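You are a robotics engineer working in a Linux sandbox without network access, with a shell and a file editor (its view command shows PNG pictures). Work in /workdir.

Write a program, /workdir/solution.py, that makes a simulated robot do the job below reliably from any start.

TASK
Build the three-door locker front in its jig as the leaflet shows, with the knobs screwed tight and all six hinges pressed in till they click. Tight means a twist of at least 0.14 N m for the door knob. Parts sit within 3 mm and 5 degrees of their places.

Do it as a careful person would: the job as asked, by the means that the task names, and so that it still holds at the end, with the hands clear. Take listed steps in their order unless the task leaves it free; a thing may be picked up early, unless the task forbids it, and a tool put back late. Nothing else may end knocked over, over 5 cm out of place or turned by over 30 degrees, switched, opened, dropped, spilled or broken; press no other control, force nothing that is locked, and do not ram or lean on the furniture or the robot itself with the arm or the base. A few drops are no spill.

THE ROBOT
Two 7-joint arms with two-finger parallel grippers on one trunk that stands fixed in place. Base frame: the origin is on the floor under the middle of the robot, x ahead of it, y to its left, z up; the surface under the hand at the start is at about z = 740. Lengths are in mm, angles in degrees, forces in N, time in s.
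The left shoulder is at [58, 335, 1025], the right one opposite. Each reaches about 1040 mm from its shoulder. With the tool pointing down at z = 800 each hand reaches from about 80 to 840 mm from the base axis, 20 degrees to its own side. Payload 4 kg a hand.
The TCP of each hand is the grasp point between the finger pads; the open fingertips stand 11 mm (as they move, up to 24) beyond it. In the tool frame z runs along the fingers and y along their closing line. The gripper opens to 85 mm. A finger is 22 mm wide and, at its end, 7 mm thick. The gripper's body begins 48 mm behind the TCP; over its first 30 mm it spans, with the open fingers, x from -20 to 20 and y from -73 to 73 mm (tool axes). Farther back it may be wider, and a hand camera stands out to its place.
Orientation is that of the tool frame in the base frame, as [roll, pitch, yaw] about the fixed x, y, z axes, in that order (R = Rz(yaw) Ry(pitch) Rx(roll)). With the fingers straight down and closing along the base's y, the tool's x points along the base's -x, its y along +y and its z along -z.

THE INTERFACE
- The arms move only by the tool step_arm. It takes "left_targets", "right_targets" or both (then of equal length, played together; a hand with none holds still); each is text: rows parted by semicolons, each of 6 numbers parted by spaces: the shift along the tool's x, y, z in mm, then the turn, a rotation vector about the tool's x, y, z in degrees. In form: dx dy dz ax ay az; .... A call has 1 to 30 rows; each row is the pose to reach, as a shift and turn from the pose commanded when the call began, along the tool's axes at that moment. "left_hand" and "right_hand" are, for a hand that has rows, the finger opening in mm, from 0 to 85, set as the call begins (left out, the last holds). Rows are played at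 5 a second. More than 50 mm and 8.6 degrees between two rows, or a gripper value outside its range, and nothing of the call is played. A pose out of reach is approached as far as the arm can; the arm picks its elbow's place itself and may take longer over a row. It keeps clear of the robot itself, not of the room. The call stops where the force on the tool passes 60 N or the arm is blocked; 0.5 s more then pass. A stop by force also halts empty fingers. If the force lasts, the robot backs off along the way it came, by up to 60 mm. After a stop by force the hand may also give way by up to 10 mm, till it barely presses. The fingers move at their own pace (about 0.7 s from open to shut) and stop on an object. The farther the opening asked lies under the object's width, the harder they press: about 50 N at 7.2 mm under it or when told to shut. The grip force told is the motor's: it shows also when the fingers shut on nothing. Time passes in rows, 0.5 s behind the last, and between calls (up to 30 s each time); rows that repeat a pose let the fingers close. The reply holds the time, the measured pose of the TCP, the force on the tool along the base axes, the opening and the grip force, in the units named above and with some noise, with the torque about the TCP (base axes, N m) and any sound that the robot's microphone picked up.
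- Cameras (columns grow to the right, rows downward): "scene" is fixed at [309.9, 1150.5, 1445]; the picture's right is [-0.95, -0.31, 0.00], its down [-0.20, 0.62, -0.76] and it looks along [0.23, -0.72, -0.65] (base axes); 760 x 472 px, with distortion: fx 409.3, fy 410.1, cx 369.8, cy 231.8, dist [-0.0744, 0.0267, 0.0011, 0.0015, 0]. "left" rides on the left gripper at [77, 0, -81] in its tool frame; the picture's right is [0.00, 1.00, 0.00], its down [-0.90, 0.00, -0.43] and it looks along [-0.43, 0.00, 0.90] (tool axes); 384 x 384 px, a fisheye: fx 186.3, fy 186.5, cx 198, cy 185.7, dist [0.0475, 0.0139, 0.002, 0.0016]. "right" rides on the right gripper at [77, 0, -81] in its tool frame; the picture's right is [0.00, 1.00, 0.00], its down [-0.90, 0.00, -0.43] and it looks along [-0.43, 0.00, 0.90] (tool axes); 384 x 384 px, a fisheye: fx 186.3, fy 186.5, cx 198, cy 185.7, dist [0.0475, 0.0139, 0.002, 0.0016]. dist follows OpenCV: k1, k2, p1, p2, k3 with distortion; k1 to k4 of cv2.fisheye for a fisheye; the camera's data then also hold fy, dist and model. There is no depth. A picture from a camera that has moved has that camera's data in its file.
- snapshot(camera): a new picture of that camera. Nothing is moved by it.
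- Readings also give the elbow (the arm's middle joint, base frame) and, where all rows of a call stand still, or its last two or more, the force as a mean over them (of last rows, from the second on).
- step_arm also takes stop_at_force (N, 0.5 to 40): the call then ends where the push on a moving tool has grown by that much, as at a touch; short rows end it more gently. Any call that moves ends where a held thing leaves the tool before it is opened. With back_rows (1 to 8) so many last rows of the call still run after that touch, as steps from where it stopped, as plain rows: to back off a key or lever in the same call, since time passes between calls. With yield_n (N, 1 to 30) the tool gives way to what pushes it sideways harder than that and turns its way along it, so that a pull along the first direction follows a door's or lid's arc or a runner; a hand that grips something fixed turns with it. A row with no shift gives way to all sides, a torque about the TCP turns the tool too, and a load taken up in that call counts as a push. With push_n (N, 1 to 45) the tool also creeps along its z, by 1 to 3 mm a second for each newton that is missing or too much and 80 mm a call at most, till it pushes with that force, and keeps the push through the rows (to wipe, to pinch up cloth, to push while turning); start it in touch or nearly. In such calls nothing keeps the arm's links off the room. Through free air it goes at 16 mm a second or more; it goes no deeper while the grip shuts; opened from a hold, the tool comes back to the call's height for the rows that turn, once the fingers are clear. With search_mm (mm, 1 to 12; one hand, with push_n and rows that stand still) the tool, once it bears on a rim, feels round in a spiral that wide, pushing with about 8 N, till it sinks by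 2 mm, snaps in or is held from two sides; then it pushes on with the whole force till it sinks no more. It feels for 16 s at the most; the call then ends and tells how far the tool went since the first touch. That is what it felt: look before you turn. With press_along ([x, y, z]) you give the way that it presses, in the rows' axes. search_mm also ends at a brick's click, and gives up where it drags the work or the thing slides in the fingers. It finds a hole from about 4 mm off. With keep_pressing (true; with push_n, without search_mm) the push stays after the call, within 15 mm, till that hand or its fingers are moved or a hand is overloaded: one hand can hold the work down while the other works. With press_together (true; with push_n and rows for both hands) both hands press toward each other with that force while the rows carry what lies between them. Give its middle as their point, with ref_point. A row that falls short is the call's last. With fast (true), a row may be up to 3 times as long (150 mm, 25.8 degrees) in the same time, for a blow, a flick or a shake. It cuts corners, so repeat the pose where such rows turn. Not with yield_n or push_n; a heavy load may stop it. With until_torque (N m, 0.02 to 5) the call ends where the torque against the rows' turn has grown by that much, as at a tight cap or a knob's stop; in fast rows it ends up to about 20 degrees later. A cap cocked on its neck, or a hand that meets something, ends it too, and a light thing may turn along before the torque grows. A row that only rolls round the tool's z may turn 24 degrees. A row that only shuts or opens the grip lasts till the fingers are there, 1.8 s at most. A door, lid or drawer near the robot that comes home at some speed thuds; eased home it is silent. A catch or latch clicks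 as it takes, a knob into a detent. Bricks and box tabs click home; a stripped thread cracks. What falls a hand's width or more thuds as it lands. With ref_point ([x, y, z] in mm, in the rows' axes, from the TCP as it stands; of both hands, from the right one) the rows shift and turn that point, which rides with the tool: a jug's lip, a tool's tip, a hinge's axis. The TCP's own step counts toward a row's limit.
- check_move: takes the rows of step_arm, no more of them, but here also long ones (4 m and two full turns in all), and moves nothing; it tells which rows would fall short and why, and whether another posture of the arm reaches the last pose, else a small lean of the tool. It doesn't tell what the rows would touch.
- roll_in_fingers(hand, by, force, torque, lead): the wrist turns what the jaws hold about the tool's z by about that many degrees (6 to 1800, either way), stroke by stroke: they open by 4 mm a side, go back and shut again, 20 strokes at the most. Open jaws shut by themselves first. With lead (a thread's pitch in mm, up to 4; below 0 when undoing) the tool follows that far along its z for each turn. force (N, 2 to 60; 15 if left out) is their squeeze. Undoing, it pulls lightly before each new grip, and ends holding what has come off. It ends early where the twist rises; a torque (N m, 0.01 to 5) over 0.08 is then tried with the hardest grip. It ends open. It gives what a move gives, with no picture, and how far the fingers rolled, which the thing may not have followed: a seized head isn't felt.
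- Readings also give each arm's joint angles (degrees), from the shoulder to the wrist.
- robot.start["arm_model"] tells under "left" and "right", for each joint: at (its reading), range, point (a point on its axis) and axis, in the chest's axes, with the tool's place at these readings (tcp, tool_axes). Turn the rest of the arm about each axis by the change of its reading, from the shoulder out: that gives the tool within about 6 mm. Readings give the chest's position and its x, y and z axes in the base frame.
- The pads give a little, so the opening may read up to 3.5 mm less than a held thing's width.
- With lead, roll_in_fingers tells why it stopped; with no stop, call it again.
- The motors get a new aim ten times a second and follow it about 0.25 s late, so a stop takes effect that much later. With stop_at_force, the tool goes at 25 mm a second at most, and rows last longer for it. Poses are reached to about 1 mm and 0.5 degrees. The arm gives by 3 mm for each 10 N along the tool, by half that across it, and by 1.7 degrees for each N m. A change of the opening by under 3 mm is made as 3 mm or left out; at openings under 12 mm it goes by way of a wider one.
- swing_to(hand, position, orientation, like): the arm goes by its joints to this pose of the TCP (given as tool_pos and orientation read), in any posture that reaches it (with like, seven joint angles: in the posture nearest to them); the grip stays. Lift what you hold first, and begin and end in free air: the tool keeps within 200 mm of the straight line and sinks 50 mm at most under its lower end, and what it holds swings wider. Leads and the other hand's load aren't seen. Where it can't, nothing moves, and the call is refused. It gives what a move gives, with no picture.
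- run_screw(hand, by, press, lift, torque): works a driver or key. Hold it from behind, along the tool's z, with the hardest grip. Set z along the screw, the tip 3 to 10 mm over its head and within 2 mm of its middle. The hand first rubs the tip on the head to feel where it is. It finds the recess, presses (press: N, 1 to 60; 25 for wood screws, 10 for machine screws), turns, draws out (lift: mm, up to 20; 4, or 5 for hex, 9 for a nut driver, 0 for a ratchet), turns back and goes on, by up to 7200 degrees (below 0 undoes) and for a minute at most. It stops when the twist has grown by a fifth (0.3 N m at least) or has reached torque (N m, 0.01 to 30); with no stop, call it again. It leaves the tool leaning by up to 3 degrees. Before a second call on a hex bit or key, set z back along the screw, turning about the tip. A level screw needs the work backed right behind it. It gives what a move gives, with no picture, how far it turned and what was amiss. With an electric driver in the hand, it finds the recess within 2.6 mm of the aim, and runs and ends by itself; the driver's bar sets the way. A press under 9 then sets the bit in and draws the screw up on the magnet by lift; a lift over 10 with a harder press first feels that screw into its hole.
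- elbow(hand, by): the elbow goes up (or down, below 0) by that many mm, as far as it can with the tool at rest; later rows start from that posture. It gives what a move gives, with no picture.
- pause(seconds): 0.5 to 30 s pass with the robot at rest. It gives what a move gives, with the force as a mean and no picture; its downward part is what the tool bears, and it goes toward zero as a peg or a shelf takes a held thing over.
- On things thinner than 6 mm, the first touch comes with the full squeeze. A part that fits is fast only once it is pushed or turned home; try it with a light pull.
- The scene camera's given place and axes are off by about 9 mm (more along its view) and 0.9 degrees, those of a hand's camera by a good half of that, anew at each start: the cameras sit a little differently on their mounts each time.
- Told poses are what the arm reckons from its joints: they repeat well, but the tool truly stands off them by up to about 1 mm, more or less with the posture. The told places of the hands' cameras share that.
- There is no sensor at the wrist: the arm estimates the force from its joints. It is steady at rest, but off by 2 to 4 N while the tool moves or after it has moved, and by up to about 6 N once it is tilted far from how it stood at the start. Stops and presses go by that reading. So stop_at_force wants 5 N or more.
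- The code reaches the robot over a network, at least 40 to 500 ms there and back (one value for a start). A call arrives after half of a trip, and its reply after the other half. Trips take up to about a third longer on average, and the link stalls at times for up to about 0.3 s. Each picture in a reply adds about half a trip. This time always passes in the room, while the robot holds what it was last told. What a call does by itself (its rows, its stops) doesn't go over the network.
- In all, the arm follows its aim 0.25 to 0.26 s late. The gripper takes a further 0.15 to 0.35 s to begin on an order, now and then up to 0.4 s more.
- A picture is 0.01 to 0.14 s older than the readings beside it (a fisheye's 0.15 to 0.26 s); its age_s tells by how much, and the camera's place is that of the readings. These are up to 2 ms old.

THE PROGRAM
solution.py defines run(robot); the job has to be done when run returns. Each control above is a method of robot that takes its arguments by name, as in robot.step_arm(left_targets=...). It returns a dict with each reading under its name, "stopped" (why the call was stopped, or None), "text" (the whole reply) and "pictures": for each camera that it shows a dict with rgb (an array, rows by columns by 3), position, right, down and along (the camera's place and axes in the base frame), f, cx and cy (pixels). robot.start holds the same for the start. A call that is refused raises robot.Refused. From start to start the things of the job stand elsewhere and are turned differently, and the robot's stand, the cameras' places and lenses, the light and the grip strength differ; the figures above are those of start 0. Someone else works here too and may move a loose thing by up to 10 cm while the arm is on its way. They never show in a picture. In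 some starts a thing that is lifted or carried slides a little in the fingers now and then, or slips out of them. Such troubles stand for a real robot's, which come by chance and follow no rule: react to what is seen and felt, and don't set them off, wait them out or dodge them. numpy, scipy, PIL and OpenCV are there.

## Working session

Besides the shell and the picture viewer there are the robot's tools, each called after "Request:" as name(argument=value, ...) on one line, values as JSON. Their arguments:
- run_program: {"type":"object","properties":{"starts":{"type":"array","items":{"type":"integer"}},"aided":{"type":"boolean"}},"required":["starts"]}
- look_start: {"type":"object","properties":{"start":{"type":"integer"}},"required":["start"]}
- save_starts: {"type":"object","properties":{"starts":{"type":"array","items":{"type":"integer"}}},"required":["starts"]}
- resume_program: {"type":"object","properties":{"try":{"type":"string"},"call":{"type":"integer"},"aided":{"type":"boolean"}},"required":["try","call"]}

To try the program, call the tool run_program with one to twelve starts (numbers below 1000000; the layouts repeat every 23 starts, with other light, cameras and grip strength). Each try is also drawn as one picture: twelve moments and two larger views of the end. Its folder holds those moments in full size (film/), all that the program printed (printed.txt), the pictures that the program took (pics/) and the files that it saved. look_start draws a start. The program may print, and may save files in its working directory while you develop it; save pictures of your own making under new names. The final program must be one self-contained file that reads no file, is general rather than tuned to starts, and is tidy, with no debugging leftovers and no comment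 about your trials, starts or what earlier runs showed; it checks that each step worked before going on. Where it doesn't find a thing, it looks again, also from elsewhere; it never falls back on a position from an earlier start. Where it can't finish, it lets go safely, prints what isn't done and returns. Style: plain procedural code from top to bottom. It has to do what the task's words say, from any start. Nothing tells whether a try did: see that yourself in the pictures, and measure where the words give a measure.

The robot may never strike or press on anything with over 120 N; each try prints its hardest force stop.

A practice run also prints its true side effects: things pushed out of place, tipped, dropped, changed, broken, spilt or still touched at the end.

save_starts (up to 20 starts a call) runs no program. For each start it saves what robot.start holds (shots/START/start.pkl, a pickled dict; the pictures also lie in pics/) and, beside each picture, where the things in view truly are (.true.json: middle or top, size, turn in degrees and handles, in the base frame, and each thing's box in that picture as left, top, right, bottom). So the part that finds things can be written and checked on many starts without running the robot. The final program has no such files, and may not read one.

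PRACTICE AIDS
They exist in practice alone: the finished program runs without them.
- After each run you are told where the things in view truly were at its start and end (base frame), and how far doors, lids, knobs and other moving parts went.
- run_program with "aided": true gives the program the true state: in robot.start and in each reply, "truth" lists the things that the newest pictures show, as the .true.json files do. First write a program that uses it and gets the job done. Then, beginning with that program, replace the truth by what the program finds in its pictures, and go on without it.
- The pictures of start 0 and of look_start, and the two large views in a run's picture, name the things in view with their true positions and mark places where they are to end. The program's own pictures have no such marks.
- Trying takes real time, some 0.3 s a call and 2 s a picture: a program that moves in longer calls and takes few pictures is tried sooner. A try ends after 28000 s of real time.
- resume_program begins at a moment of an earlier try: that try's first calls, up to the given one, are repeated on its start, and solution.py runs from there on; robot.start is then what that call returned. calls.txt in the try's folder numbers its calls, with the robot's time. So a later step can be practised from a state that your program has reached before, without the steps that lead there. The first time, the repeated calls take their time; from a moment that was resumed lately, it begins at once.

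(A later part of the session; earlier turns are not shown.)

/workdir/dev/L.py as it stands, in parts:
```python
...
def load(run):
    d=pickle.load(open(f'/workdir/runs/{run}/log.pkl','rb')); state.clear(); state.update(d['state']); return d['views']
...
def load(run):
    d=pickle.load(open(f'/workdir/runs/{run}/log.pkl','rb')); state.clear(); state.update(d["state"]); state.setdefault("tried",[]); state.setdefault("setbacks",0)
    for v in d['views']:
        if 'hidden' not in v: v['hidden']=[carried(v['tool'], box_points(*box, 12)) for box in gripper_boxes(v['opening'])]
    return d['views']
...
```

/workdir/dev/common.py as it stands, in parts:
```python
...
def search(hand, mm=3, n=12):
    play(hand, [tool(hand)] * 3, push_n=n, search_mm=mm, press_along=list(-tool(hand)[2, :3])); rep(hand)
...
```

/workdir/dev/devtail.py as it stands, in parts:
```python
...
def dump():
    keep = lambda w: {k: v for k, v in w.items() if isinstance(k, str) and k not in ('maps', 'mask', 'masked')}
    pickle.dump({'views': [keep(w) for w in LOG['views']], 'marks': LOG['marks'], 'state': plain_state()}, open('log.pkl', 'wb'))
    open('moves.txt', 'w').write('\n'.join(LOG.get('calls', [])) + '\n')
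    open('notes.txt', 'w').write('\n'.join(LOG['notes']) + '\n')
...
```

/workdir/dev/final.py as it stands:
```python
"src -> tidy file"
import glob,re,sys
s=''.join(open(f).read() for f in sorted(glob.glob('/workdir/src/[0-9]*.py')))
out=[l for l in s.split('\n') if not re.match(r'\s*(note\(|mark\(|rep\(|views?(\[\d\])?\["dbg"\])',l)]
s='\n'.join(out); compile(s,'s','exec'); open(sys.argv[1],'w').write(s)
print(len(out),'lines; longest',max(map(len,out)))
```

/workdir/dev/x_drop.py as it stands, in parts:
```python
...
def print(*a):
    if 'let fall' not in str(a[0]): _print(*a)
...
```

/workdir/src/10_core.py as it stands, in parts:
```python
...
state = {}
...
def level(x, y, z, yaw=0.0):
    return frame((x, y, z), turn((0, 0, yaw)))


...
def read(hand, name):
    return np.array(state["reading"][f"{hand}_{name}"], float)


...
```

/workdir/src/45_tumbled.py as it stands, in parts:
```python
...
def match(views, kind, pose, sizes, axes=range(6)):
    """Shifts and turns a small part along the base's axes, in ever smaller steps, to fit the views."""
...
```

```bash
cd /workdir; f(){ echo "== $1"; grep -v "mark \|\] take\|\] jig\|was let fall" runs/031_start$1/notes.txt | awk -v a=$2 -v b=$3 '{split($3,v,"[v\\]]"); if(v[2]>=a && v[2]<=b) print}' | cut -c1-140; }; f 21 52 125; f 17 136 165
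```

```text
== 21
[154 t271 v52] load stile [-0.15 -0.62  0.34  0.73 -0.31  0.31] 0.97
[157 t278 v52] DROP stile [3.33 3.7 ] 26.36 [550.28 -33.08 767.  ]
[168 t298 v56] examined stile [519.43 -31.54] [549.1  -32.46 771.37] 14.55 0.99
[168 t298 v56]    truth [550.0, -31.0, 763.0] 91.00 tilt 15 [749.0, 776.0] mine yaw -89.14
[168 t298 v56] step stile fit left 20.00 [704.27 128.4 ] [549.6  162.46] 0.00
[173 t314 v58] inspect stile [0.11 0.27 0.   0.   0.   0.07] 0.97
[179 t323 v59] load stile [-0.11  0.13  0.07  0.05  0.41  0.01] 0.97
[182 t329 v59] DROP stile [-0.21 -0.15] 30.12 [549.44 162.83 767.  ]
[192 t342 v63] examined stile [510.43 163.46] [530.36 162.45 767.  ] 0.00 0.30
[192 t342 v63]    truth [549.0, 162.0, 758.0] 90.00 tilt 0 [749.0, 767.0] mine yaw -89.76
[212 t386 v72] examined stile [510.43 160.46] [539.03 162.56 767.  ] 0.00 0.32
[212 t386 v72]    truth [549.0, 162.0, 758.0] 90.00 tilt 0 [749.0, 767.0] mine yaw -89.78
[218 t398 v75] examined stile [900.43  52.46] [909.2   54.61 758.  ] 0.00 0.13
[218 t398 v75]    truth [550.0, -31.0, 763.0] 91.00 tilt 15 [749.0, 776.0] mine yaw 82.82
[258 t476 v93] examined stile [510.43 160.46] [538.92 162.27 767.  ] 0.00 0.32
[258 t476 v93]    truth [549.0, 162.0, 758.0] 90.00 tilt 0 [749.0, 767.0] mine yaw -89.77
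[258 t476 v93] step stile fit left 0.00 [549.1  -32.46] [549.6  162.46] 0.00
[262 t484 v95] inspect stile [ 0.34  0.72  1.68  0.51  0.45 -0.01] 0.98
[268 t494 v96] load stile [ 0.09  0.26 -1.36 -0.38 -0.19  0.  ] 0.92
[271 t498 v97] load stile [-0.01  0.06 -0.25 -0.02 -0.1   0.01] 0.97
[273 t501 v97] down [-0.29  0.32 18.09 -0.03  0.01 -0.02]
[274 t518 v97] search [ 0.43  3.19 17.79  0.37  0.01 -0.02]
[279 t522 v98] load stile [ 0.01  0.06  0.01 -0.41  0.36  0.08] 0.97
[281 t525 v98] down [ 0.3   0.05 17.7  -0.04 -0.03  0.35]
[282 t542 v98] search [ 3.13  0.43 17.71  0.46 -0.23  1.04]
[287 t546 v99] load stile [-0.03  0.04  0.24 -0.49 -0.21  0.01] 0.97
[289 t549 v99] down [-0.2   0.68 17.94 -0.03  0.16 -0.53]
[290 t567 v99] search [ 3.56  0.62 17.65  0.27 -0.15 -0.84]
[292 t568 v99] SETBACK a stile does not go into its place 
[294 t575 v99] laid [ 0.53  0.36 17.55  0.47 -0.15  0.1 ]
[306 t592 v103] examined stile [558.43  85.46] [560.88  83.97 776.97] 7.78 0.99
[306 t592 v103]    truth [561.0, 85.0, 768.0] 180.00 tilt 8 [744.0, 792.0] mine yaw -0.30
[306 t592 v103] step stile relay left 0.00 [560.88  83.97] [351.43  82.46] 0.00
[308 t601 v104] inspect stile [-0.13  0.04  0.39  0.04 -0.04 -0.13] 0.97
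[314 t610 v105] load stile [-0.08 -0.1   0.76  0.42  0.3  -0.07] 0.97
[316 t617 v105] laid [ 0.33 -0.53  0.35  0.23  0.1  -0.27]
[318 t619 v105] step stile fit left 0.00 [351.75  81.92] [549.6  162.46] 0.00
[322 t628 v107] inspect stile [0.14 0.43 0.   0.   0.   0.04] 0.97
[328 t636 v108] load stile [-0.02 -0.14  0.18  0.24  0.28  0.01] 0.97
[331 t642 v109] load stile [ 0.02 -0.08  0.12  0.15  0.12  0.01] 0.97
[333 t645 v109] down [ 0.13 -0.   18.5   0.3   0.2  -0.07]
[334 t662 v109] search [ 0.36 -3.98 18.01 -0.2   0.1  -0.67]
[339 t666 v110] load stile [-0.03 -0.04  0.12  0.49 -0.37  0.05] 0.95
[343 t671 v110] down [-0.37 -0.43 18.34  0.28 -0.27  0.67]
[344 t688 v110] search [-2.93 -0.83 18.04 -0.32  0.13  0.67]
[349 t692 v111] load stile [ 0.05 -0.1  -0.03  0.54  0.09 -0.02] 0.97
[351 t695 v111] down [-0.17  0.05 18.12  0.03  0.02 -0.55]
[352 t713 v111] search [-0.34 -3.81 18.03 -0.37 -0.08 -0.85]
[354 t715 v111] SETBACK a stile does not go into its place 
[356 t722 v111] laid [-0.25  0.09  0.02 -0.27  0.12  0.04]
[368 t741 v115] examined stile [351.43  82.46] [351.65  82.31 758.  ] 0.00 0.99
[368 t741 v115]    truth [352.0, 82.0, 749.0] 0.00 tilt 0 [740.0, 758.0] mine yaw 0.18
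[368 t741 v115] step stile fit left 0.00 [351.65  82.31] [549.6  162.46] 0.00
[372 t750 v117] inspect stile [ 0.09 -0.23  0.    0.    0.   -0.04] 0.97
[378 t759 v118] load stile [-0.08  0.39  0.36 -0.21 -0.65  0.09] 0.97
[381 t764 v119] load stile [ 0.02  0.06  0.23 -0.18 -0.24  0.01] 0.97
[383 t767 v119] down [ 0.18 -0.3  18.99 -0.2  -0.09  0.09]
[384 t784 v119] search [ 3.3   0.27 18.39  0.3  -0.19 -0.51]
[389 t788 v120] load stile [ 0.05  0.06  0.19 -0.64 -0.04  0.05] 0.96
[391 t791 v120] down [-0.4   0.23 18.79 -0.34  0.07  0.54]
[392 t809 v120] search [ 3.3  -0.48 18.39  0.36 -0.03  1.14]
[397 t812 v121] load stile [-0.04  0.1   0.02 -0.71  0.11 -0.01] 0.97
[399 t815 v121] down [ 0.57  0.24 18.51 -0.25  0.18 -0.66]
[400 t833 v121] search [ 3.91 -0.57 18.02  0.45 -0.13 -0.87]
[402 t835 v121] SETBACK a stile does not go into its place 
[404 t842 v121] laid [ 0.16  0.32  0.32  0.25 -0.42  0.03]
[416 t860 v125] examined stile [321.43  82.46] [321.5   82.73 758.  ] 0.00 0.99
[416 t860 v125]    truth [322.0, 83.0, 749.0] 0.00 tilt 0 [740.0, 758.0] mine yaw 0.04
[416 t860 v125] step stile fit left 0.00 [321.5   82.73] [549.6  162.46] 0.00
== 17
[370 t847 v136] load stile [ 0.04 -0.76  2.71  2.73  0.08  0.26] 0.97
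[373 t855 v136] DROP stile [2.07 1.01] 32.07 [649.41 257.84 767.  ]
[383 t872 v140] examined stile [628.68 260.71] [649.07 258.07 771.51] 13.37 0.97
[383 t872 v140]    truth [649.0, 261.0, 762.0] 90.00 tilt 15 [749.0, 776.0] mine yaw -89.61
[383 t872 v140] step stile fit left 0.00 [649.07 258.07] [649.86 453.71] 0.00
[387 t882 v142] inspect stile [ -1.04   0.7   -4.88   0.1  -13.37  -0.06] 0.91
[393 t894 v143] load stile [ 0.44  0.01  7.29 -2.15  7.82 -0.63] 0.89
[396 t899 v144] load stile [-0.1  -0.13  0.99 -0.32  1.25 -0.08] 0.92
[400 t906 v144] down [-0.72  0.76 25.57 -0.1  -0.12 -0.07]
[401 t917 v144] search [-9.22  2.64 20.87  0.   -0.71 -0.4 ]
[406 t923 v145] load stile [ 0.75  0.1  -1.37 -0.68  0.22  0.18] 0.97
[410 t929 v145] down [ 0.14  0.19 24.39 -0.08  0.11  0.41]
[411 t941 v145] search [-1.48  8.17 20.29 -0.98  0.29  1.01]
[415 t945 v146] load stile [ 0.13 -0.23 -0.82  0.94 -1.05  0.33] 0.97
[418 t950 v146] down [-0.7   1.3  19.04  0.15  0.45 -0.3 ]
[419 t968 v146] search [-3.82  2.34 19.53  0.34  0.96  1.42]
[421 t971 v146] SETBACK a stile does not go into its place 
[423 t979 v146] laid [-0.39  0.42  5.75 -0.15  0.15  0.06]
[435 t1001 v150] examined stile [661.68 254.71] [661.74 254.99 767.  ] 0.00 0.99
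[435 t1001 v150]    truth [662.0, 255.0, 758.0] -179.00 tilt 0 [749.0, 767.0] mine yaw 0.59
[435 t1001 v150] step stile fit left 0.00 [661.74 254.99] [649.86 453.71] 0.00
[439 t1011 v152] inspect stile [ 0.27  0.15  0.    0.    0.   -0.1 ] 0.98
[445 t1022 v153] load stile [ 0.04  0.08  0.51  0.3   0.24 -0.13] 0.97
[448 t1029 v154] load stile [ 0.05 -0.1  -1.44  0.23 -0.05  0.04] 0.97
[450 t1033 v154] down [ 0.25  0.27 19.47  0.32  0.08 -0.08]
[451 t1051 v154] search [-2.62  0.14 19.07 -0.28 -0.11 -0.58]
[456 t1056 v155] load stile [-0.01 -0.2  -0.14  0.79  0.39  0.06] 0.97
[458 t1060 v155] down [ 0.58 -0.33 18.83  0.52  0.28  0.48]
[459 t1078 v155] search [-3.73  0.22 18.74 -0.18 -0.33 -0.11]
[464 t1083 v156] load stile [ 0.05  0.02 -0.2   0.4  -0.04 -0.02] 0.97
[467 t1088 v156] down [ 0.22  0.07 18.43  0.22  0.23 -0.35]
[468 t1106 v156] search [-3.35 -1.06 18.33 -0.38  0.13  0.35]
[470 t1109 v156] SETBACK a stile does not go into its place 
[472 t1117 v156] laid [-1.02 -0.19  0.54 -0.38  0.03  0.05]
[484 t1138 v160] examined stile [661.68 254.71] [662.69 254.82 767.  ] 0.00 0.99
[484 t1138 v160]    truth [663.0, 255.0, 758.0] 0.00 tilt 0 [749.0, 767.0] mine yaw 0.17
[484 t1138 v160] step stile fit left 0.00 [662.69 254.82] [649.86 453.71] 0.00
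[488 t1149 v162] inspect stile [-0.06  0.12  0.    0.    0.   -0.06] 0.97
[494 t1160 v163] load stile [-0.13  0.02  0.52 -0.23 -0.41  0.25] 0.97
[497 t1167 v164] load stile [ 0.04  0.09  0.21 -0.32  0.06 -0.03] 0.97
[499 t1171 v164] down [ 0.08 -0.18 19.23 -0.15 -0.06  0.05]
[500 t1189 v164] search [ 2.76 -0.1  18.33  0.25  0.04  0.85]
[505 t1194 v165] load stile [ 0.01  0.18  0.11 -0.62 -0.27 -0.12] 0.97
[509 t1202 v165] down [ 0.35  0.71 19.04 -0.06 -0.13  0.44]
[510 t1219 v165] search [ 0.49  3.76 18.45  0.24  0.16 -0.66]
```

```bash
cd /workdir; f(){ echo "== $1"; grep -v "mark \|\] take\|\] jig\|was let fall" runs/031_start$1/notes.txt | awk -v a=$2 -v b=$3 '{split($3,v,"[v\\]]"); if(v[2]>=a && v[2]<=b) print}' | cut -c1-140; }; f 6 144 200 | grep -v "stays\|askew\|\] load\|truth"; grep -h "FAILED MOVE" -A1 runs/031_start{9,2}/notes.txt | cut -c1-230 | head -24
```

```text
== 6
[466 t848 v144] inspect knob [ 0.27 -0.39  0.    0.    0.    0.  ] 0.69
[474 t865 v144] DROP knob [0.87 0.9 ] 30.08 [553.62 557.29 787.  ]
[484 t878 v148] examined knob [548.42 554.75] [552.92 557.75 787.  ] 0.00 0.74
[484 t878 v148] step knob fit left 0 [552.92 557.75] [553.55 556.66] 0.00
[486 t881 v149] inspect knob [-2.32 -0.33  0.    0.    0.   -0.  ] 0.69
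[490 t910 v149] roll [551.8, 555.2, 799.8] [-180.0, 0.0, -164.4] F [1.8, 1.1, -1.6] M [-0.19, 0.13, -0.03] w 43.50 ['fingers rolled: 360.0',
[492 t944 v149] roll [552.2, 555.4, 799.1] [179.6, 0.0, -164.8] F [-0.4, 1.7, -1.3] M [-0.25, -0.07, -0.11] w 43.50 ['fingers rolled: 360.0'
[494 t978 v149] roll [551.2, 555.2, 799.9] [-180.0, 0.2, -164.7] F [0.9, 0.8, 0.1] M [-0.05, 0.06, -0.06] w 42.90 ['fingers rolled: 360.0', 
[496 t1012 v149] roll [551.7, 556.4, 800.3] [-179.7, 0.0, -164.8] F [2.1, 0.5, -0.6] M [0.01, 0.25, -0.03] w 42.90 ['fingers rolled: 360.0',
[498 t1047 v149] roll [552.3, 555.9, 799.4] [-179.7, 0.2, -165.1] F [1.0, 1.9, -1.0] M [-0.24, 0.09, 0.05] w 43.50 ['fingers rolled: 360.0',
[500 t1081 v149] roll [551.6, 555.6, 800.0] [-179.9, 0.2, -164.9] F [1.8, 1.2, 0.2] M [-0.11, 0.09, -0.07] w 43.50 ['fingers rolled: 360.0',
[502 t1104 v149] roll [551.4, 556.4, 800.4] [-179.8, 0.5, 9.2] F [1.3, 1.6, -1.9] M [-0.2, 0.16, -0.12] w 43.20 ['fingers rolled: 2.0', 'str
[506 t1108 v150] verify knob [ 2.69 -0.91  1.36  0.    0.   -0.  ] 0.99
[506 t1108 v150] step hinge fit left 0 [ 448.7  -117.48] [674.21 212.89] 0.00
[510 t1116 v152] inspect hinge [0.35 0.06 0.   0.   0.   0.01] 0.95
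[517 t1131 v152] DROP hinge [0.26 1.57] 17.67 [674.88 212.96 771.5 ]
[527 t1143 v156] examined hinge [674.42 212.75] [674.42 213.25 769.  ] 0.00 0.80
[527 t1143 v156] step hinge fit left 0 [674.42 213.25] [674.21 212.89] 0.00
[529 t1149 v157] inspect hinge [-0.07 -0.03  0.    0.    0.   -0.6 ] 0.91
[531 t1152 v158] verify hinge [-0.18  0.01 -2.03  0.65 -0.31 -0.08] 0.81
[534 t1160 v158] pressed -1.40 -2.70 [-19.5   5.7  45.3] heard: snap
[536 t1162 v158] step hinge fit left 0 [ 448.7  -179.71] [674.39 116.89] 0.00
[540 t1169 v160] inspect hinge [0.37 0.25 0.   0.   0.   0.33] 0.91
[547 t1182 v160] DROP hinge [3.08 0.03] 21.24 [674.43 116.89 771.5 ]
[557 t1195 v164] examined hinge [677.42 116.75] [678.42 117.25 778.  ] 0.00 0.84
[557 t1195 v164] step hinge fit left 0 [448.95 -55.26] [674.02 312.89] 0.00
[561 t1204 v166] inspect hinge [ 0.18 -0.    0.    0.    0.   -0.32] 0.81
[568 t1220 v166] DROP hinge [ 0.99 -0.32] 25.64 [673.79 312.96 771.5 ]
[578 t1232 v170] examined hinge [674.42 317.75] [676.92 315.75 778.  ] 0.00 0.74
[578 t1232 v170] step hinge fit left 0 [ 375.02 -179.59] [673.83 408.89] 0.00
[582 t1243 v172] inspect hinge [ 0.25 -0.08  0.    0.    0.   -0.27] 0.95
[590 t1262 v172] DROP hinge [-1.4  -5.09] 18.38 [673.59 408.95 771.5 ]
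[600 t1273 v176] examined hinge [671.42 404.75] [673.42 403.75 778.  ] 0.00 0.83
[600 t1273 v176] step hinge fit left 0 [ 375.08 -117.58] [673.64 508.89] 0.00
[604 t1285 v178] inspect hinge [0.08 0.25 0.   0.   0.   0.18] 0.85
[612 t1304 v178] DROP hinge [13.44 36.05] 39.03 [674.15 509.94 771.5 ]
[622 t1315 v182] examined hinge [686.42 545.75] [687.92 545.75 778.  ] 0.00 0.84
[622 t1315 v182] step hinge fit left 0 [687.92 545.75] [673.64 508.89] 0.00
[626 t1325 v184] inspect hinge [-0.42  0.24  0.    0.    0.   -0.06] 0.91
[635 t1339 v185] down [ 0.01 -0.37  4.16 -0.11 -0.2   0.  ]
[636 t1346 v185] search [-1.33 -1.1  -1.35  0.4  -1.7   0.6 ]
[641 t1352 v186] verify hinge [-0.65 -1.29 -1.91  0.51  0.95  4.55] 0.80
[644 t1360 v186] pressed -1.20 -2.70 [-16.5  -3.8  45.8] heard: snap
[646 t1363 v186] step hinge fit left 0 [374.84 -55.31] [673.46 604.89] 0.00
[650 t1371 v188] inspect hinge [ 0.17  0.09  0.    0.    0.   -0.04] 0.95
[658 t1390 v188] DROP hinge [-0.02 -0.3 ] 15.07 [673.55 604.49 771.5 ]
[668 t1402 v192] examined hinge [671.42 602.75] [673.42 603.75 769.  ] 0.00 0.81
[668 t1402 v192] step hinge fit left 0 [673.42 603.75] [673.46 604.89] 0.00
[670 t1408 v193] inspect hinge [-0.5   0.74  0.    0.    0.    1.21] 0.86
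[672 t1410 v194] verify hinge [ 0.54 -0.22 -2.24  0.02  0.61  0.48] 0.86
[675 t1418 v194] pressed -1.50 -2.70 [-18.5  -6.3  45.1] heard: snap
[677 t1421 v194] step hinge relay left 0 [673.42 403.75] [401.42 416.75] 0.00
[679 t1425 v195] inspect hinge [-0.09 -0.11  0.    0.    0.   -0.18] 0.86
[685 t1440 v195] laid [-0.09  0.45 -0.2  -0.    0.   -0.1 ]
[695 t1451 v199] examined hinge [401.42 416.75] [401.42 416.25 751.  ] 0.00 0.90
[695 t1451 v199] step hinge fit left 0 [401.42 416.25] [673.83 408.89] 0.00
[834 t1846 v323] FAILED MOVE [452.9, 456.6, 819.9] [-179.8, -0.3, 90.6] F [0.1, -0.3, -1.2] M [-0.07, 0.21, -0.05] w 4.30 ['stops so far: 1, the hardest at 60 N', 'stopped in row 2 (left hand): the force on the tool passed its lim
[834 t1846 v323] [-36.7  35.7 -27.3 110.1  25.   40.3 -96.3] goal [454.31 456.09 814.43] [270.92   0.15  -0.36] 1
--
[872 t1935 v332] FAILED MOVE [454.0, 456.0, 820.2] [180.0, 0.0, 89.9] F [1.5, 0.2, -1.5] M [-0.18, 0.44, 0.01] w 4.30 ['stops so far: 2, the hardest at 60 N', 'stopped in row 2 (left hand): the force on the tool passed its limit a
[872 t1935 v332] [-33.6  34.6 -22.4 110.1  20.1  39.1 -90.9] goal [453.81 456.34 813.97] [270.72   0.09   0.11] 1
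--
[897 t1998 v339] FAILED MOVE [387.2, 470.0, 833.3] [169.8, 2.9, -86.4] F [-0.5, 1.2, -1.8] M [-0.13, 0.21, 0.04] w 4.30 ['stops so far: 3, the hardest at 60 N', 'stopped in row 16 (left hand): the arm was blocked; the commanded po
[897 t1998 v339] [-38.6  34.  -28.4 111.5  26.1  50.9  80.4] goal [453.85 456.55 826.76] [90.16  0.08 -0.62] 2
--
[994 t2250 v358] FAILED MOVE [455.0, 455.3, 819.9] [-179.7, -0.1, -89.5] F [-6.5, -0.1, 37.1] M [-0.34, 0.29, -0.15] w 4.30 ['stops so far: 3, the hardest at 60 N']
[994 t2250 v358] [-48.   41.6 -45.3 109.5  40.5  46.1  69.9] goal [454.3  455.44 813.89] [90.55  0.16 -0.28] 1
--
[1045 t2376 v368] FAILED MOVE [455.7, 456.0, 820.0] [-179.9, 0.1, -76.8] F [-6.1, 1.0, 37.4] M [-0.13, 0.66, -0.02] w 4.30 ['stops so far: 3, the hardest at 60 N']
[1045 t2376 v368] [-45.9  40.3 -42.  109.4  37.9  45.   59.4] goal [455.09 455.32 814.02] [103.08  -0.03  -0.11] 1
--
[1085 t2465 v377] FAILED MOVE [455.1, 455.1, 819.9] [-179.3, 0.1, -88.6] F [-5.4, -4.0, 39.0] M [0.06, 0.57, -0.04] w 4.30 ['stops so far: 3, the hardest at 60 N']
[1085 t2465 v377] [-44.9  39.3 -40.1 110.1  36.4  43.2  72.5] goal [454.05 455.36 813.75] [91.34  0.11 -0.54] 1
--
[1286 t2988 v416] FAILED MOVE [453.4, 457.0, 820.0] [178.8, -0.2, 90.8] F [1.4, 0.7, 0.0] M [-0.22, 0.38, -0.03] w 4.30 ['stops so far: 4, the hardest at 60 N', 'stopped in row 2 (left hand): the force on the tool passed its limit
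[1286 t2988 v416] [-16.6  31.6   2.1 112.2  -2.2  35.  -70.6] goal [454.39 456.72 814.1 ] [271.37   0.12  -0.12] 1
--
[1335 t3106 v426] FAILED MOVE [455.4, 457.3, 820.1] [-179.8, -0.2, 91.2] F [-5.0, -1.5, 40.4] M [-0.19, 0.68, -0.17] w 4.30 ['stops so far: 4, the hardest at 60 N']
[1335 t3106 v426] [-22.3  32.9  -6.4 110.    6.1  37.5 -79. ] goal [454.63 456.91 813.69] [271.07   0.03  -0.27] 1
--
```

```bash
cd /workdir; nproc; cat > dev/mkset.py <<'E'
exec(open('/workdir/dev/L.py').read())
import re
cases=[]
for s in (0,12,5,6,17,9,21,2):
    run=f'031_start{s}'; V=load(run); N=open(f'runs/{run}/notes.txt').read().split('\n'); seen=[]
    base={k:state[k] for k in ('jig','mount','cast','leaflet','fixtures')}
    for a,b in zip(N,N[1:]):
        m=re.match(r'\[\d+ t\d+ v(\d+)\] examined (plain rail|drilled rail|stile|door) \[([^\]]*)\] \[([^\]]*)\] (\S+) (\S+)',a)
        t=re.search(r'truth \[([^\]]*)\] (\S+) tilt (\S+) \[([^\]]*)\] mine yaw (\S+)',b)
        if m and t:
            n=int(m[1]); rough=np.array(m[3].split(),float); c=np.array(t[1].split(','),float)
            key=(m[2],*c); real=np.hypot(*(c[:2]-rough))<70
            if sum(k==key for k in seen)<2:
                seen.append(key)
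                cases.append(dict(run=s,n=n,kind=m[2],rough=level(*rough,758,float(t[5])),centre=c,yaw=float(t[2]),tilt=float(t[3]),real=real,old=float(m[6]),base=base,
                                  views=[{k:v for k,v in w.items() if k not in('dbg',)} for w in V[n-2:n+1]]))
pickle.dump(cases,open('/tmp/set.pkl','wb')); print(len(cases),sum(c['real'] for c in cases),sum(c['real'] and c['old']>0.7 for c in cases))
E
python3 dev/mkset.py; ls -la /tmp/set.pkl
```

```text
2
167 158 112
-rw-r--r-- 1 agent agent 235338283 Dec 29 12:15 /tmp/set.pkl
```

```bash
cd /workdir; ls; wc -l src/*.py; ls dev; ls /tmp/set.pkl; nproc; free -g
```

```text
dev
m.png
m2.png
pics
runs
shots
solution.py
src
start0
tab.py
  234 src/10_core.py
  273 src/20_camera.py
   70 src/30_shapes.py
  184 src/40_find.py
   64 src/45_tumbled.py
  348 src/50_plan.py
  218 src/60_handle.py
  130 src/70_survey.py
  256 src/80_build.py
 1777 total
L.py
M7.pkl
R.py
T.py
bundle.py
c1.py
chkfind.py
chkplan.py
col.py
col2.py
common.py
crop.py
ctx.sh
devtail.py
e1.py
e10.py
e11.py
e2.py
e3.py
e4.py
e5.py
e6.py
e7.py
e8.py
e9.py
ed.py
final.py
final_029.py
fit0.py
full.py
geo.py
h12.pkl
joints.py
lib0.py
mem.log
mk.py
mk2.py
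mkset.py
mont.py
names.py
prof.py
show.py
src_017
src_023
src_026
src_028
src_029
stock0.pkl
stock1.pkl
stock10.pkl
stock11.pkl
stock2.pkl
stock3.pkl
stock4.pkl
stock5.pkl
stock6.pkl
stock7.pkl
stock8.pkl
stock9.pkl
t0.py
t1.py
t10.py
t11.py
t12.py
t13.py
t14.py
t15.py
t16.py
t17.py
t18.py
t2.py
t20.py
t21.py
t22.py
t23.py
t24.py
t25.py
t26.py
t3.py
t4.py
t5.py
t6.py
t7.py
t8.py
t9.py
unused.py
v1.py
v7.py
x_drag.py
x_drop.py
zoom.py
/tmp/set.pkl
2
               total        used        free      shared  buff/cache   available
Mem:               3           0           2           0           1           3
Swap:              0           0           0
```

```bash
cd /workdir; python3 dev/final.py /workdir/solution.py; python3 dev/unused.py solution.py; wc solution.py; cat src/40_find.py
```

```text
1749 lines; longest 120
unused global run
undefined set()
 1748 10753 82190 solution.py


# ------------------------------------------------------------------------------ finding things
# A solid is the pose of a top face and its size; it fills all the room below that face.

def solids(without=None):
    """The bench, the trunk, the jig with its pockets, the other fixtures and the parts."""
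    found = [(level(0, 0, TABLE), (9000, 9000)), (level(0, 0, 1300), (290, 600))]
    if "jig" in state:
        found.append((state["jig"], JIG["size"]))
        found += [(state["jig"] @ level(x, y, 11), (69, 38)) for x in (-RAIL_X, RAIL_X) for y in (-336, 336)]
    found += state["fixtures"]
    for part in state["parts"]:
        if part is not without:
            shape = SHAPES[part["kind"]]
            top = (part["pose"] @ level(0, 0, shape["rise"]), shape["size"])
            found.append((frame(part["pose"][:3, 3] + 20 * UP), (46, 46)) if tumbled(part) else top)
            if part["kind"] == "door":
                found.append((part["pose"] @ level(STUD_X, 0, 11), (12, 12)))
    return found


def tumbled(part):
    return part["kind"] in PIECES and tilt_of(part["pose"]) > 8


def loose(kind):
    return [part for part in state["parts"] if part["kind"] == kind and not part["placed"]]


def outside(points, pose, size):
    """How far the points lie beside a rectangle; below 0 where they are over it."""
    return (abs(carried(inv(pose), points)[..., :2]) - np.array(size) / 2).max(-1)


def clearance(points, obstacles):
    frames = np.linalg.inv([pose for pose, _ in obstacles])
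    local = points @ frames[:, :3, :3].transpose(0, 2, 1) + frames[:, None, :3, 3]
    beside = abs(local[..., :2]) - np.array([size for _, size in obstacles])[:, None] / 2
    return float(np.maximum(beside.max(-1), local[..., 2]).min())


def without_small_parts(views, but=None):
    """The views with the known knobs and hinges masked."""
    pieces = [carried(part["pose"], points) for part in state["parts"] if part is not but
              for points, _ in PIECES.get(part["kind"], ())]
    return [dict(view, hidden=view["hidden"] + pieces) for view in views]


def bench_grid(z):
    x, y = state["jig"][:2, 3]
    return grid_points(np.array(BENCH) + (x, x, y, y), z, 3)


def steepest(views, pose):
    """The views that show this place, the closest and steepest first."""
    def slant(view):
        ray = camera_of(view)[:3, 3] - pose[:3, 3]
        return np.hypot(*ray[:2]) / ray[2] + np.linalg.norm(ray) / 400

    showing = [view for view in views if sample(clear_pixels(view), pixels(view, pose[None, None, :3, 3])) > 0]
    return sorted(showing, key=slant)


def floor_under(pose, without=None):
    """The height of the level face under this place; a narrow gap, as beside a door, is bridged."""
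    return max(float(top[2, 3]) for top, size in solids(without)
               if top[2, 3] < FRAME_TOP + 5 and tilt_of(top) < 10 and outside(pose[:3, 3], top, size) < 3)


def resting_heights(kind, pose, without=None):
    """The heights at which a part may lie flat here: a door also on a block, a hinge also in holes."""
    floor = floor_under(pose, without)
    heights = [floor + SHAPES[kind]["depth"]] + [floor + 2] * (kind == "hinge" and floor > BOARD)
    return [BLOCK_TOP + 18] * (kind == "door" and floor == TABLE) + sorted(heights, key=lambda z: abs(z - pose[2, 3]))


def uncovered(kind, pose):
    """The shape with only so much of its outline as no leaning door lies over."""
    outline = SHAPES[kind]["outline"]
    for door in loose("door") if kind != "door" else ():
        if tilt_of(door["pose"]) > 2:
            outline = outline[outside(carried(pose, outline[:, :3]), door["pose"], SHAPES["door"]["size"]) > 6]
    return dict(SHAPES[kind], outline=outline)


def measure(views, kind, pose, heights):
    """Fits a part that lies flat at one of the heights, or else a wooden one that leans on something."""
    shape, best, best_share = uncovered(kind, pose), pose, -1.0
    for z in heights:
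        for spans in ((6, 3, 2, 1.5), (14, 7, 3.5, 2, 1.5)):
            flat, share = fit(views, shape, flattened(pose, z), (8, 8, 0, 0, 0, 4 * (kind != "knob")), spans)
            if share > best_share + (0.15 if z != heights[0] else 0):
                best, best_share = flat, share
            if best_share > 0.8:
                return best, best_share
    if kind not in PIECES:
        leaning, share = fit(views, aloft(shape), pose, (10, 10, 15, 8, 8, 4), (12, 7, 3.5, 2, 1.5))
        if share > max(best_share + 0.15, 0.7) and (tilt_of(leaning) > 3.5 or abs(leaning[2, 3] - best[2, 3]) > 4):
            return leaning, share
    return best, best_share


def recognise(views, kind, rough):
    """Fits a part near a rough pose, whichever way round it lies."""
    guesses = [level(0, 0, 0, yaw) for yaw in {"door": (0, 90, 180, 270), "drilled rail": (0, 180)}.get(kind, (0,))]
    guesses += [level(0, y, 0) for y in (-20, 20) if kind == "stile"]
    return best_of(measure(views, kind, rough @ guess, resting_heights(kind, rough)) for guess in guesses)


def missing(kind):
    return SHAPES[kind]["count"] - sum(part["kind"] == kind for part in state["parts"])


def add_part(kind, pose):
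    if missing(kind) and all(gap(pose, part["pose"]) > 18 for part in state["parts"] if part["kind"] == kind):
        state["parts"].append({"kind": kind, "pose": pose, "placed": False, "lost": False})


def candidates(views, kind):
    """Rough poses and scores of patches that have a part's colour and size and are no known part."""
    shape = SHAPES[kind]
    points = bench_grid(BLOCK_TOP + 18 if kind == "door" else TABLE + 18)
    image = top_view(without_small_parts(views), [shape["colour"]], points)
    for part in state["parts"]:
        if SHAPES[part["kind"]]["colour"] == shape["colour"] != "black":
            image[outside(points, part["pose"], SHAPES[part["kind"]]["size"]) < 4] = 0
    image[:5] *= kind not in PIECES                     # the dark stand shows past the bench's edge
    leaflet = carried(inv(state["leaflet"]), points)
    image[(leaflet[..., 0] > 0) & (abs(leaflet[..., 1]) < 215 + leaflet[..., 0] * (kind in PIECES) / 4)] = 0
    yaws = np.arange(-90, 90, min(1000 / shape["size"][1], 15))
    return find_rectangles(image, points, shape["size"], yaws, missing(kind) + 2, 0.3)


def find(views, kind):
    """Notes the missing parts of this kind that the views show beyond doubt."""
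    found = []
    for rough, score in candidates(views, kind) if missing(kind) else ():
        pose, share = rough, 0
        for view in steepest(views, rough)[:3]:
            if share < 0.8:
                pose, share = best_of([(pose, share), recognise([view], kind, rough)])
        found.append((pose, (2 * share + score) / 3))
    for pose, share in sorted(found, key=lambda result: -result[1]):
        note("found", kind, pose[:3, 3], yaw_of(pose), tilt_of(pose), share) if missing(kind) else None
        if share > 0.72:
            add_part(kind, pose)


def find_fixtures(views):
    """Notes the hinge tray and the blocks that have no door on them."""
    for z, size, colours, count in ((TRAY_TOP, (126, 164), ["brown", "black"], 1), (BLOCK_TOP, (84, 84), ["brown"], 3)):
        points = bench_grid(z)
        image = top_view(views, colours, points)
        for top, known in solids()[2:]:
            image[outside(points, top, known) < 6] = 0
        found = find_rectangles(image, points, size, range(-90, 90, 3), count, 0.65)
        state["fixtures"] += [(pose, size) for pose, _ in found]


def find_leaflet(views):
    """Notes the leaflet, which leans back from its foot behind the jig."""
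    points = bench_grid(TABLE + 8)
    ahead = carried(inv(state["jig"]), points)[..., 0]
    image = (1 - top_view(views, ["green"], points)) * (ahead > 170) * ramp(ahead, 900, 200)
    for part in state["parts"]:
        image[outside(points, part["pose"], SHAPES[part["kind"]]["size"]) < 8] = 0
    foot = find_rectangles(image, points, (40, 420), np.arange(-8, 8.1, 1), 1, 0.3, rim=(2, 12))
    if not foot:
        raise Trouble("the leaflet is not to be seen")
    rough = flattened(foot[0][0], TABLE) @ level(-24, 0, 0)
    state["leaflet"] = fit(steepest(views, rough)[:2], LEAFLET_FOOT, rough, (20, 0, 0, 0, 0, 5), (24, 12, 5, 2))[0]
    face = state["leaflet"] @ frame(axes=turn((0, -60, 0))) @ level(150, 0, 2)
    state["fixtures"].append((face, (320, 440)))


def take_stock(views):
    state["leaflet"] = state["jig"] @ level(BENCH[1], 0, 0)
    find_fixtures(views)
    for kind in ("door", "drilled rail", "plain rail", "stile"):
        find(views, kind)
    find_leaflet(views)
    for kind in ("stile", "hinge", "knob"):
        find(views, kind)
```

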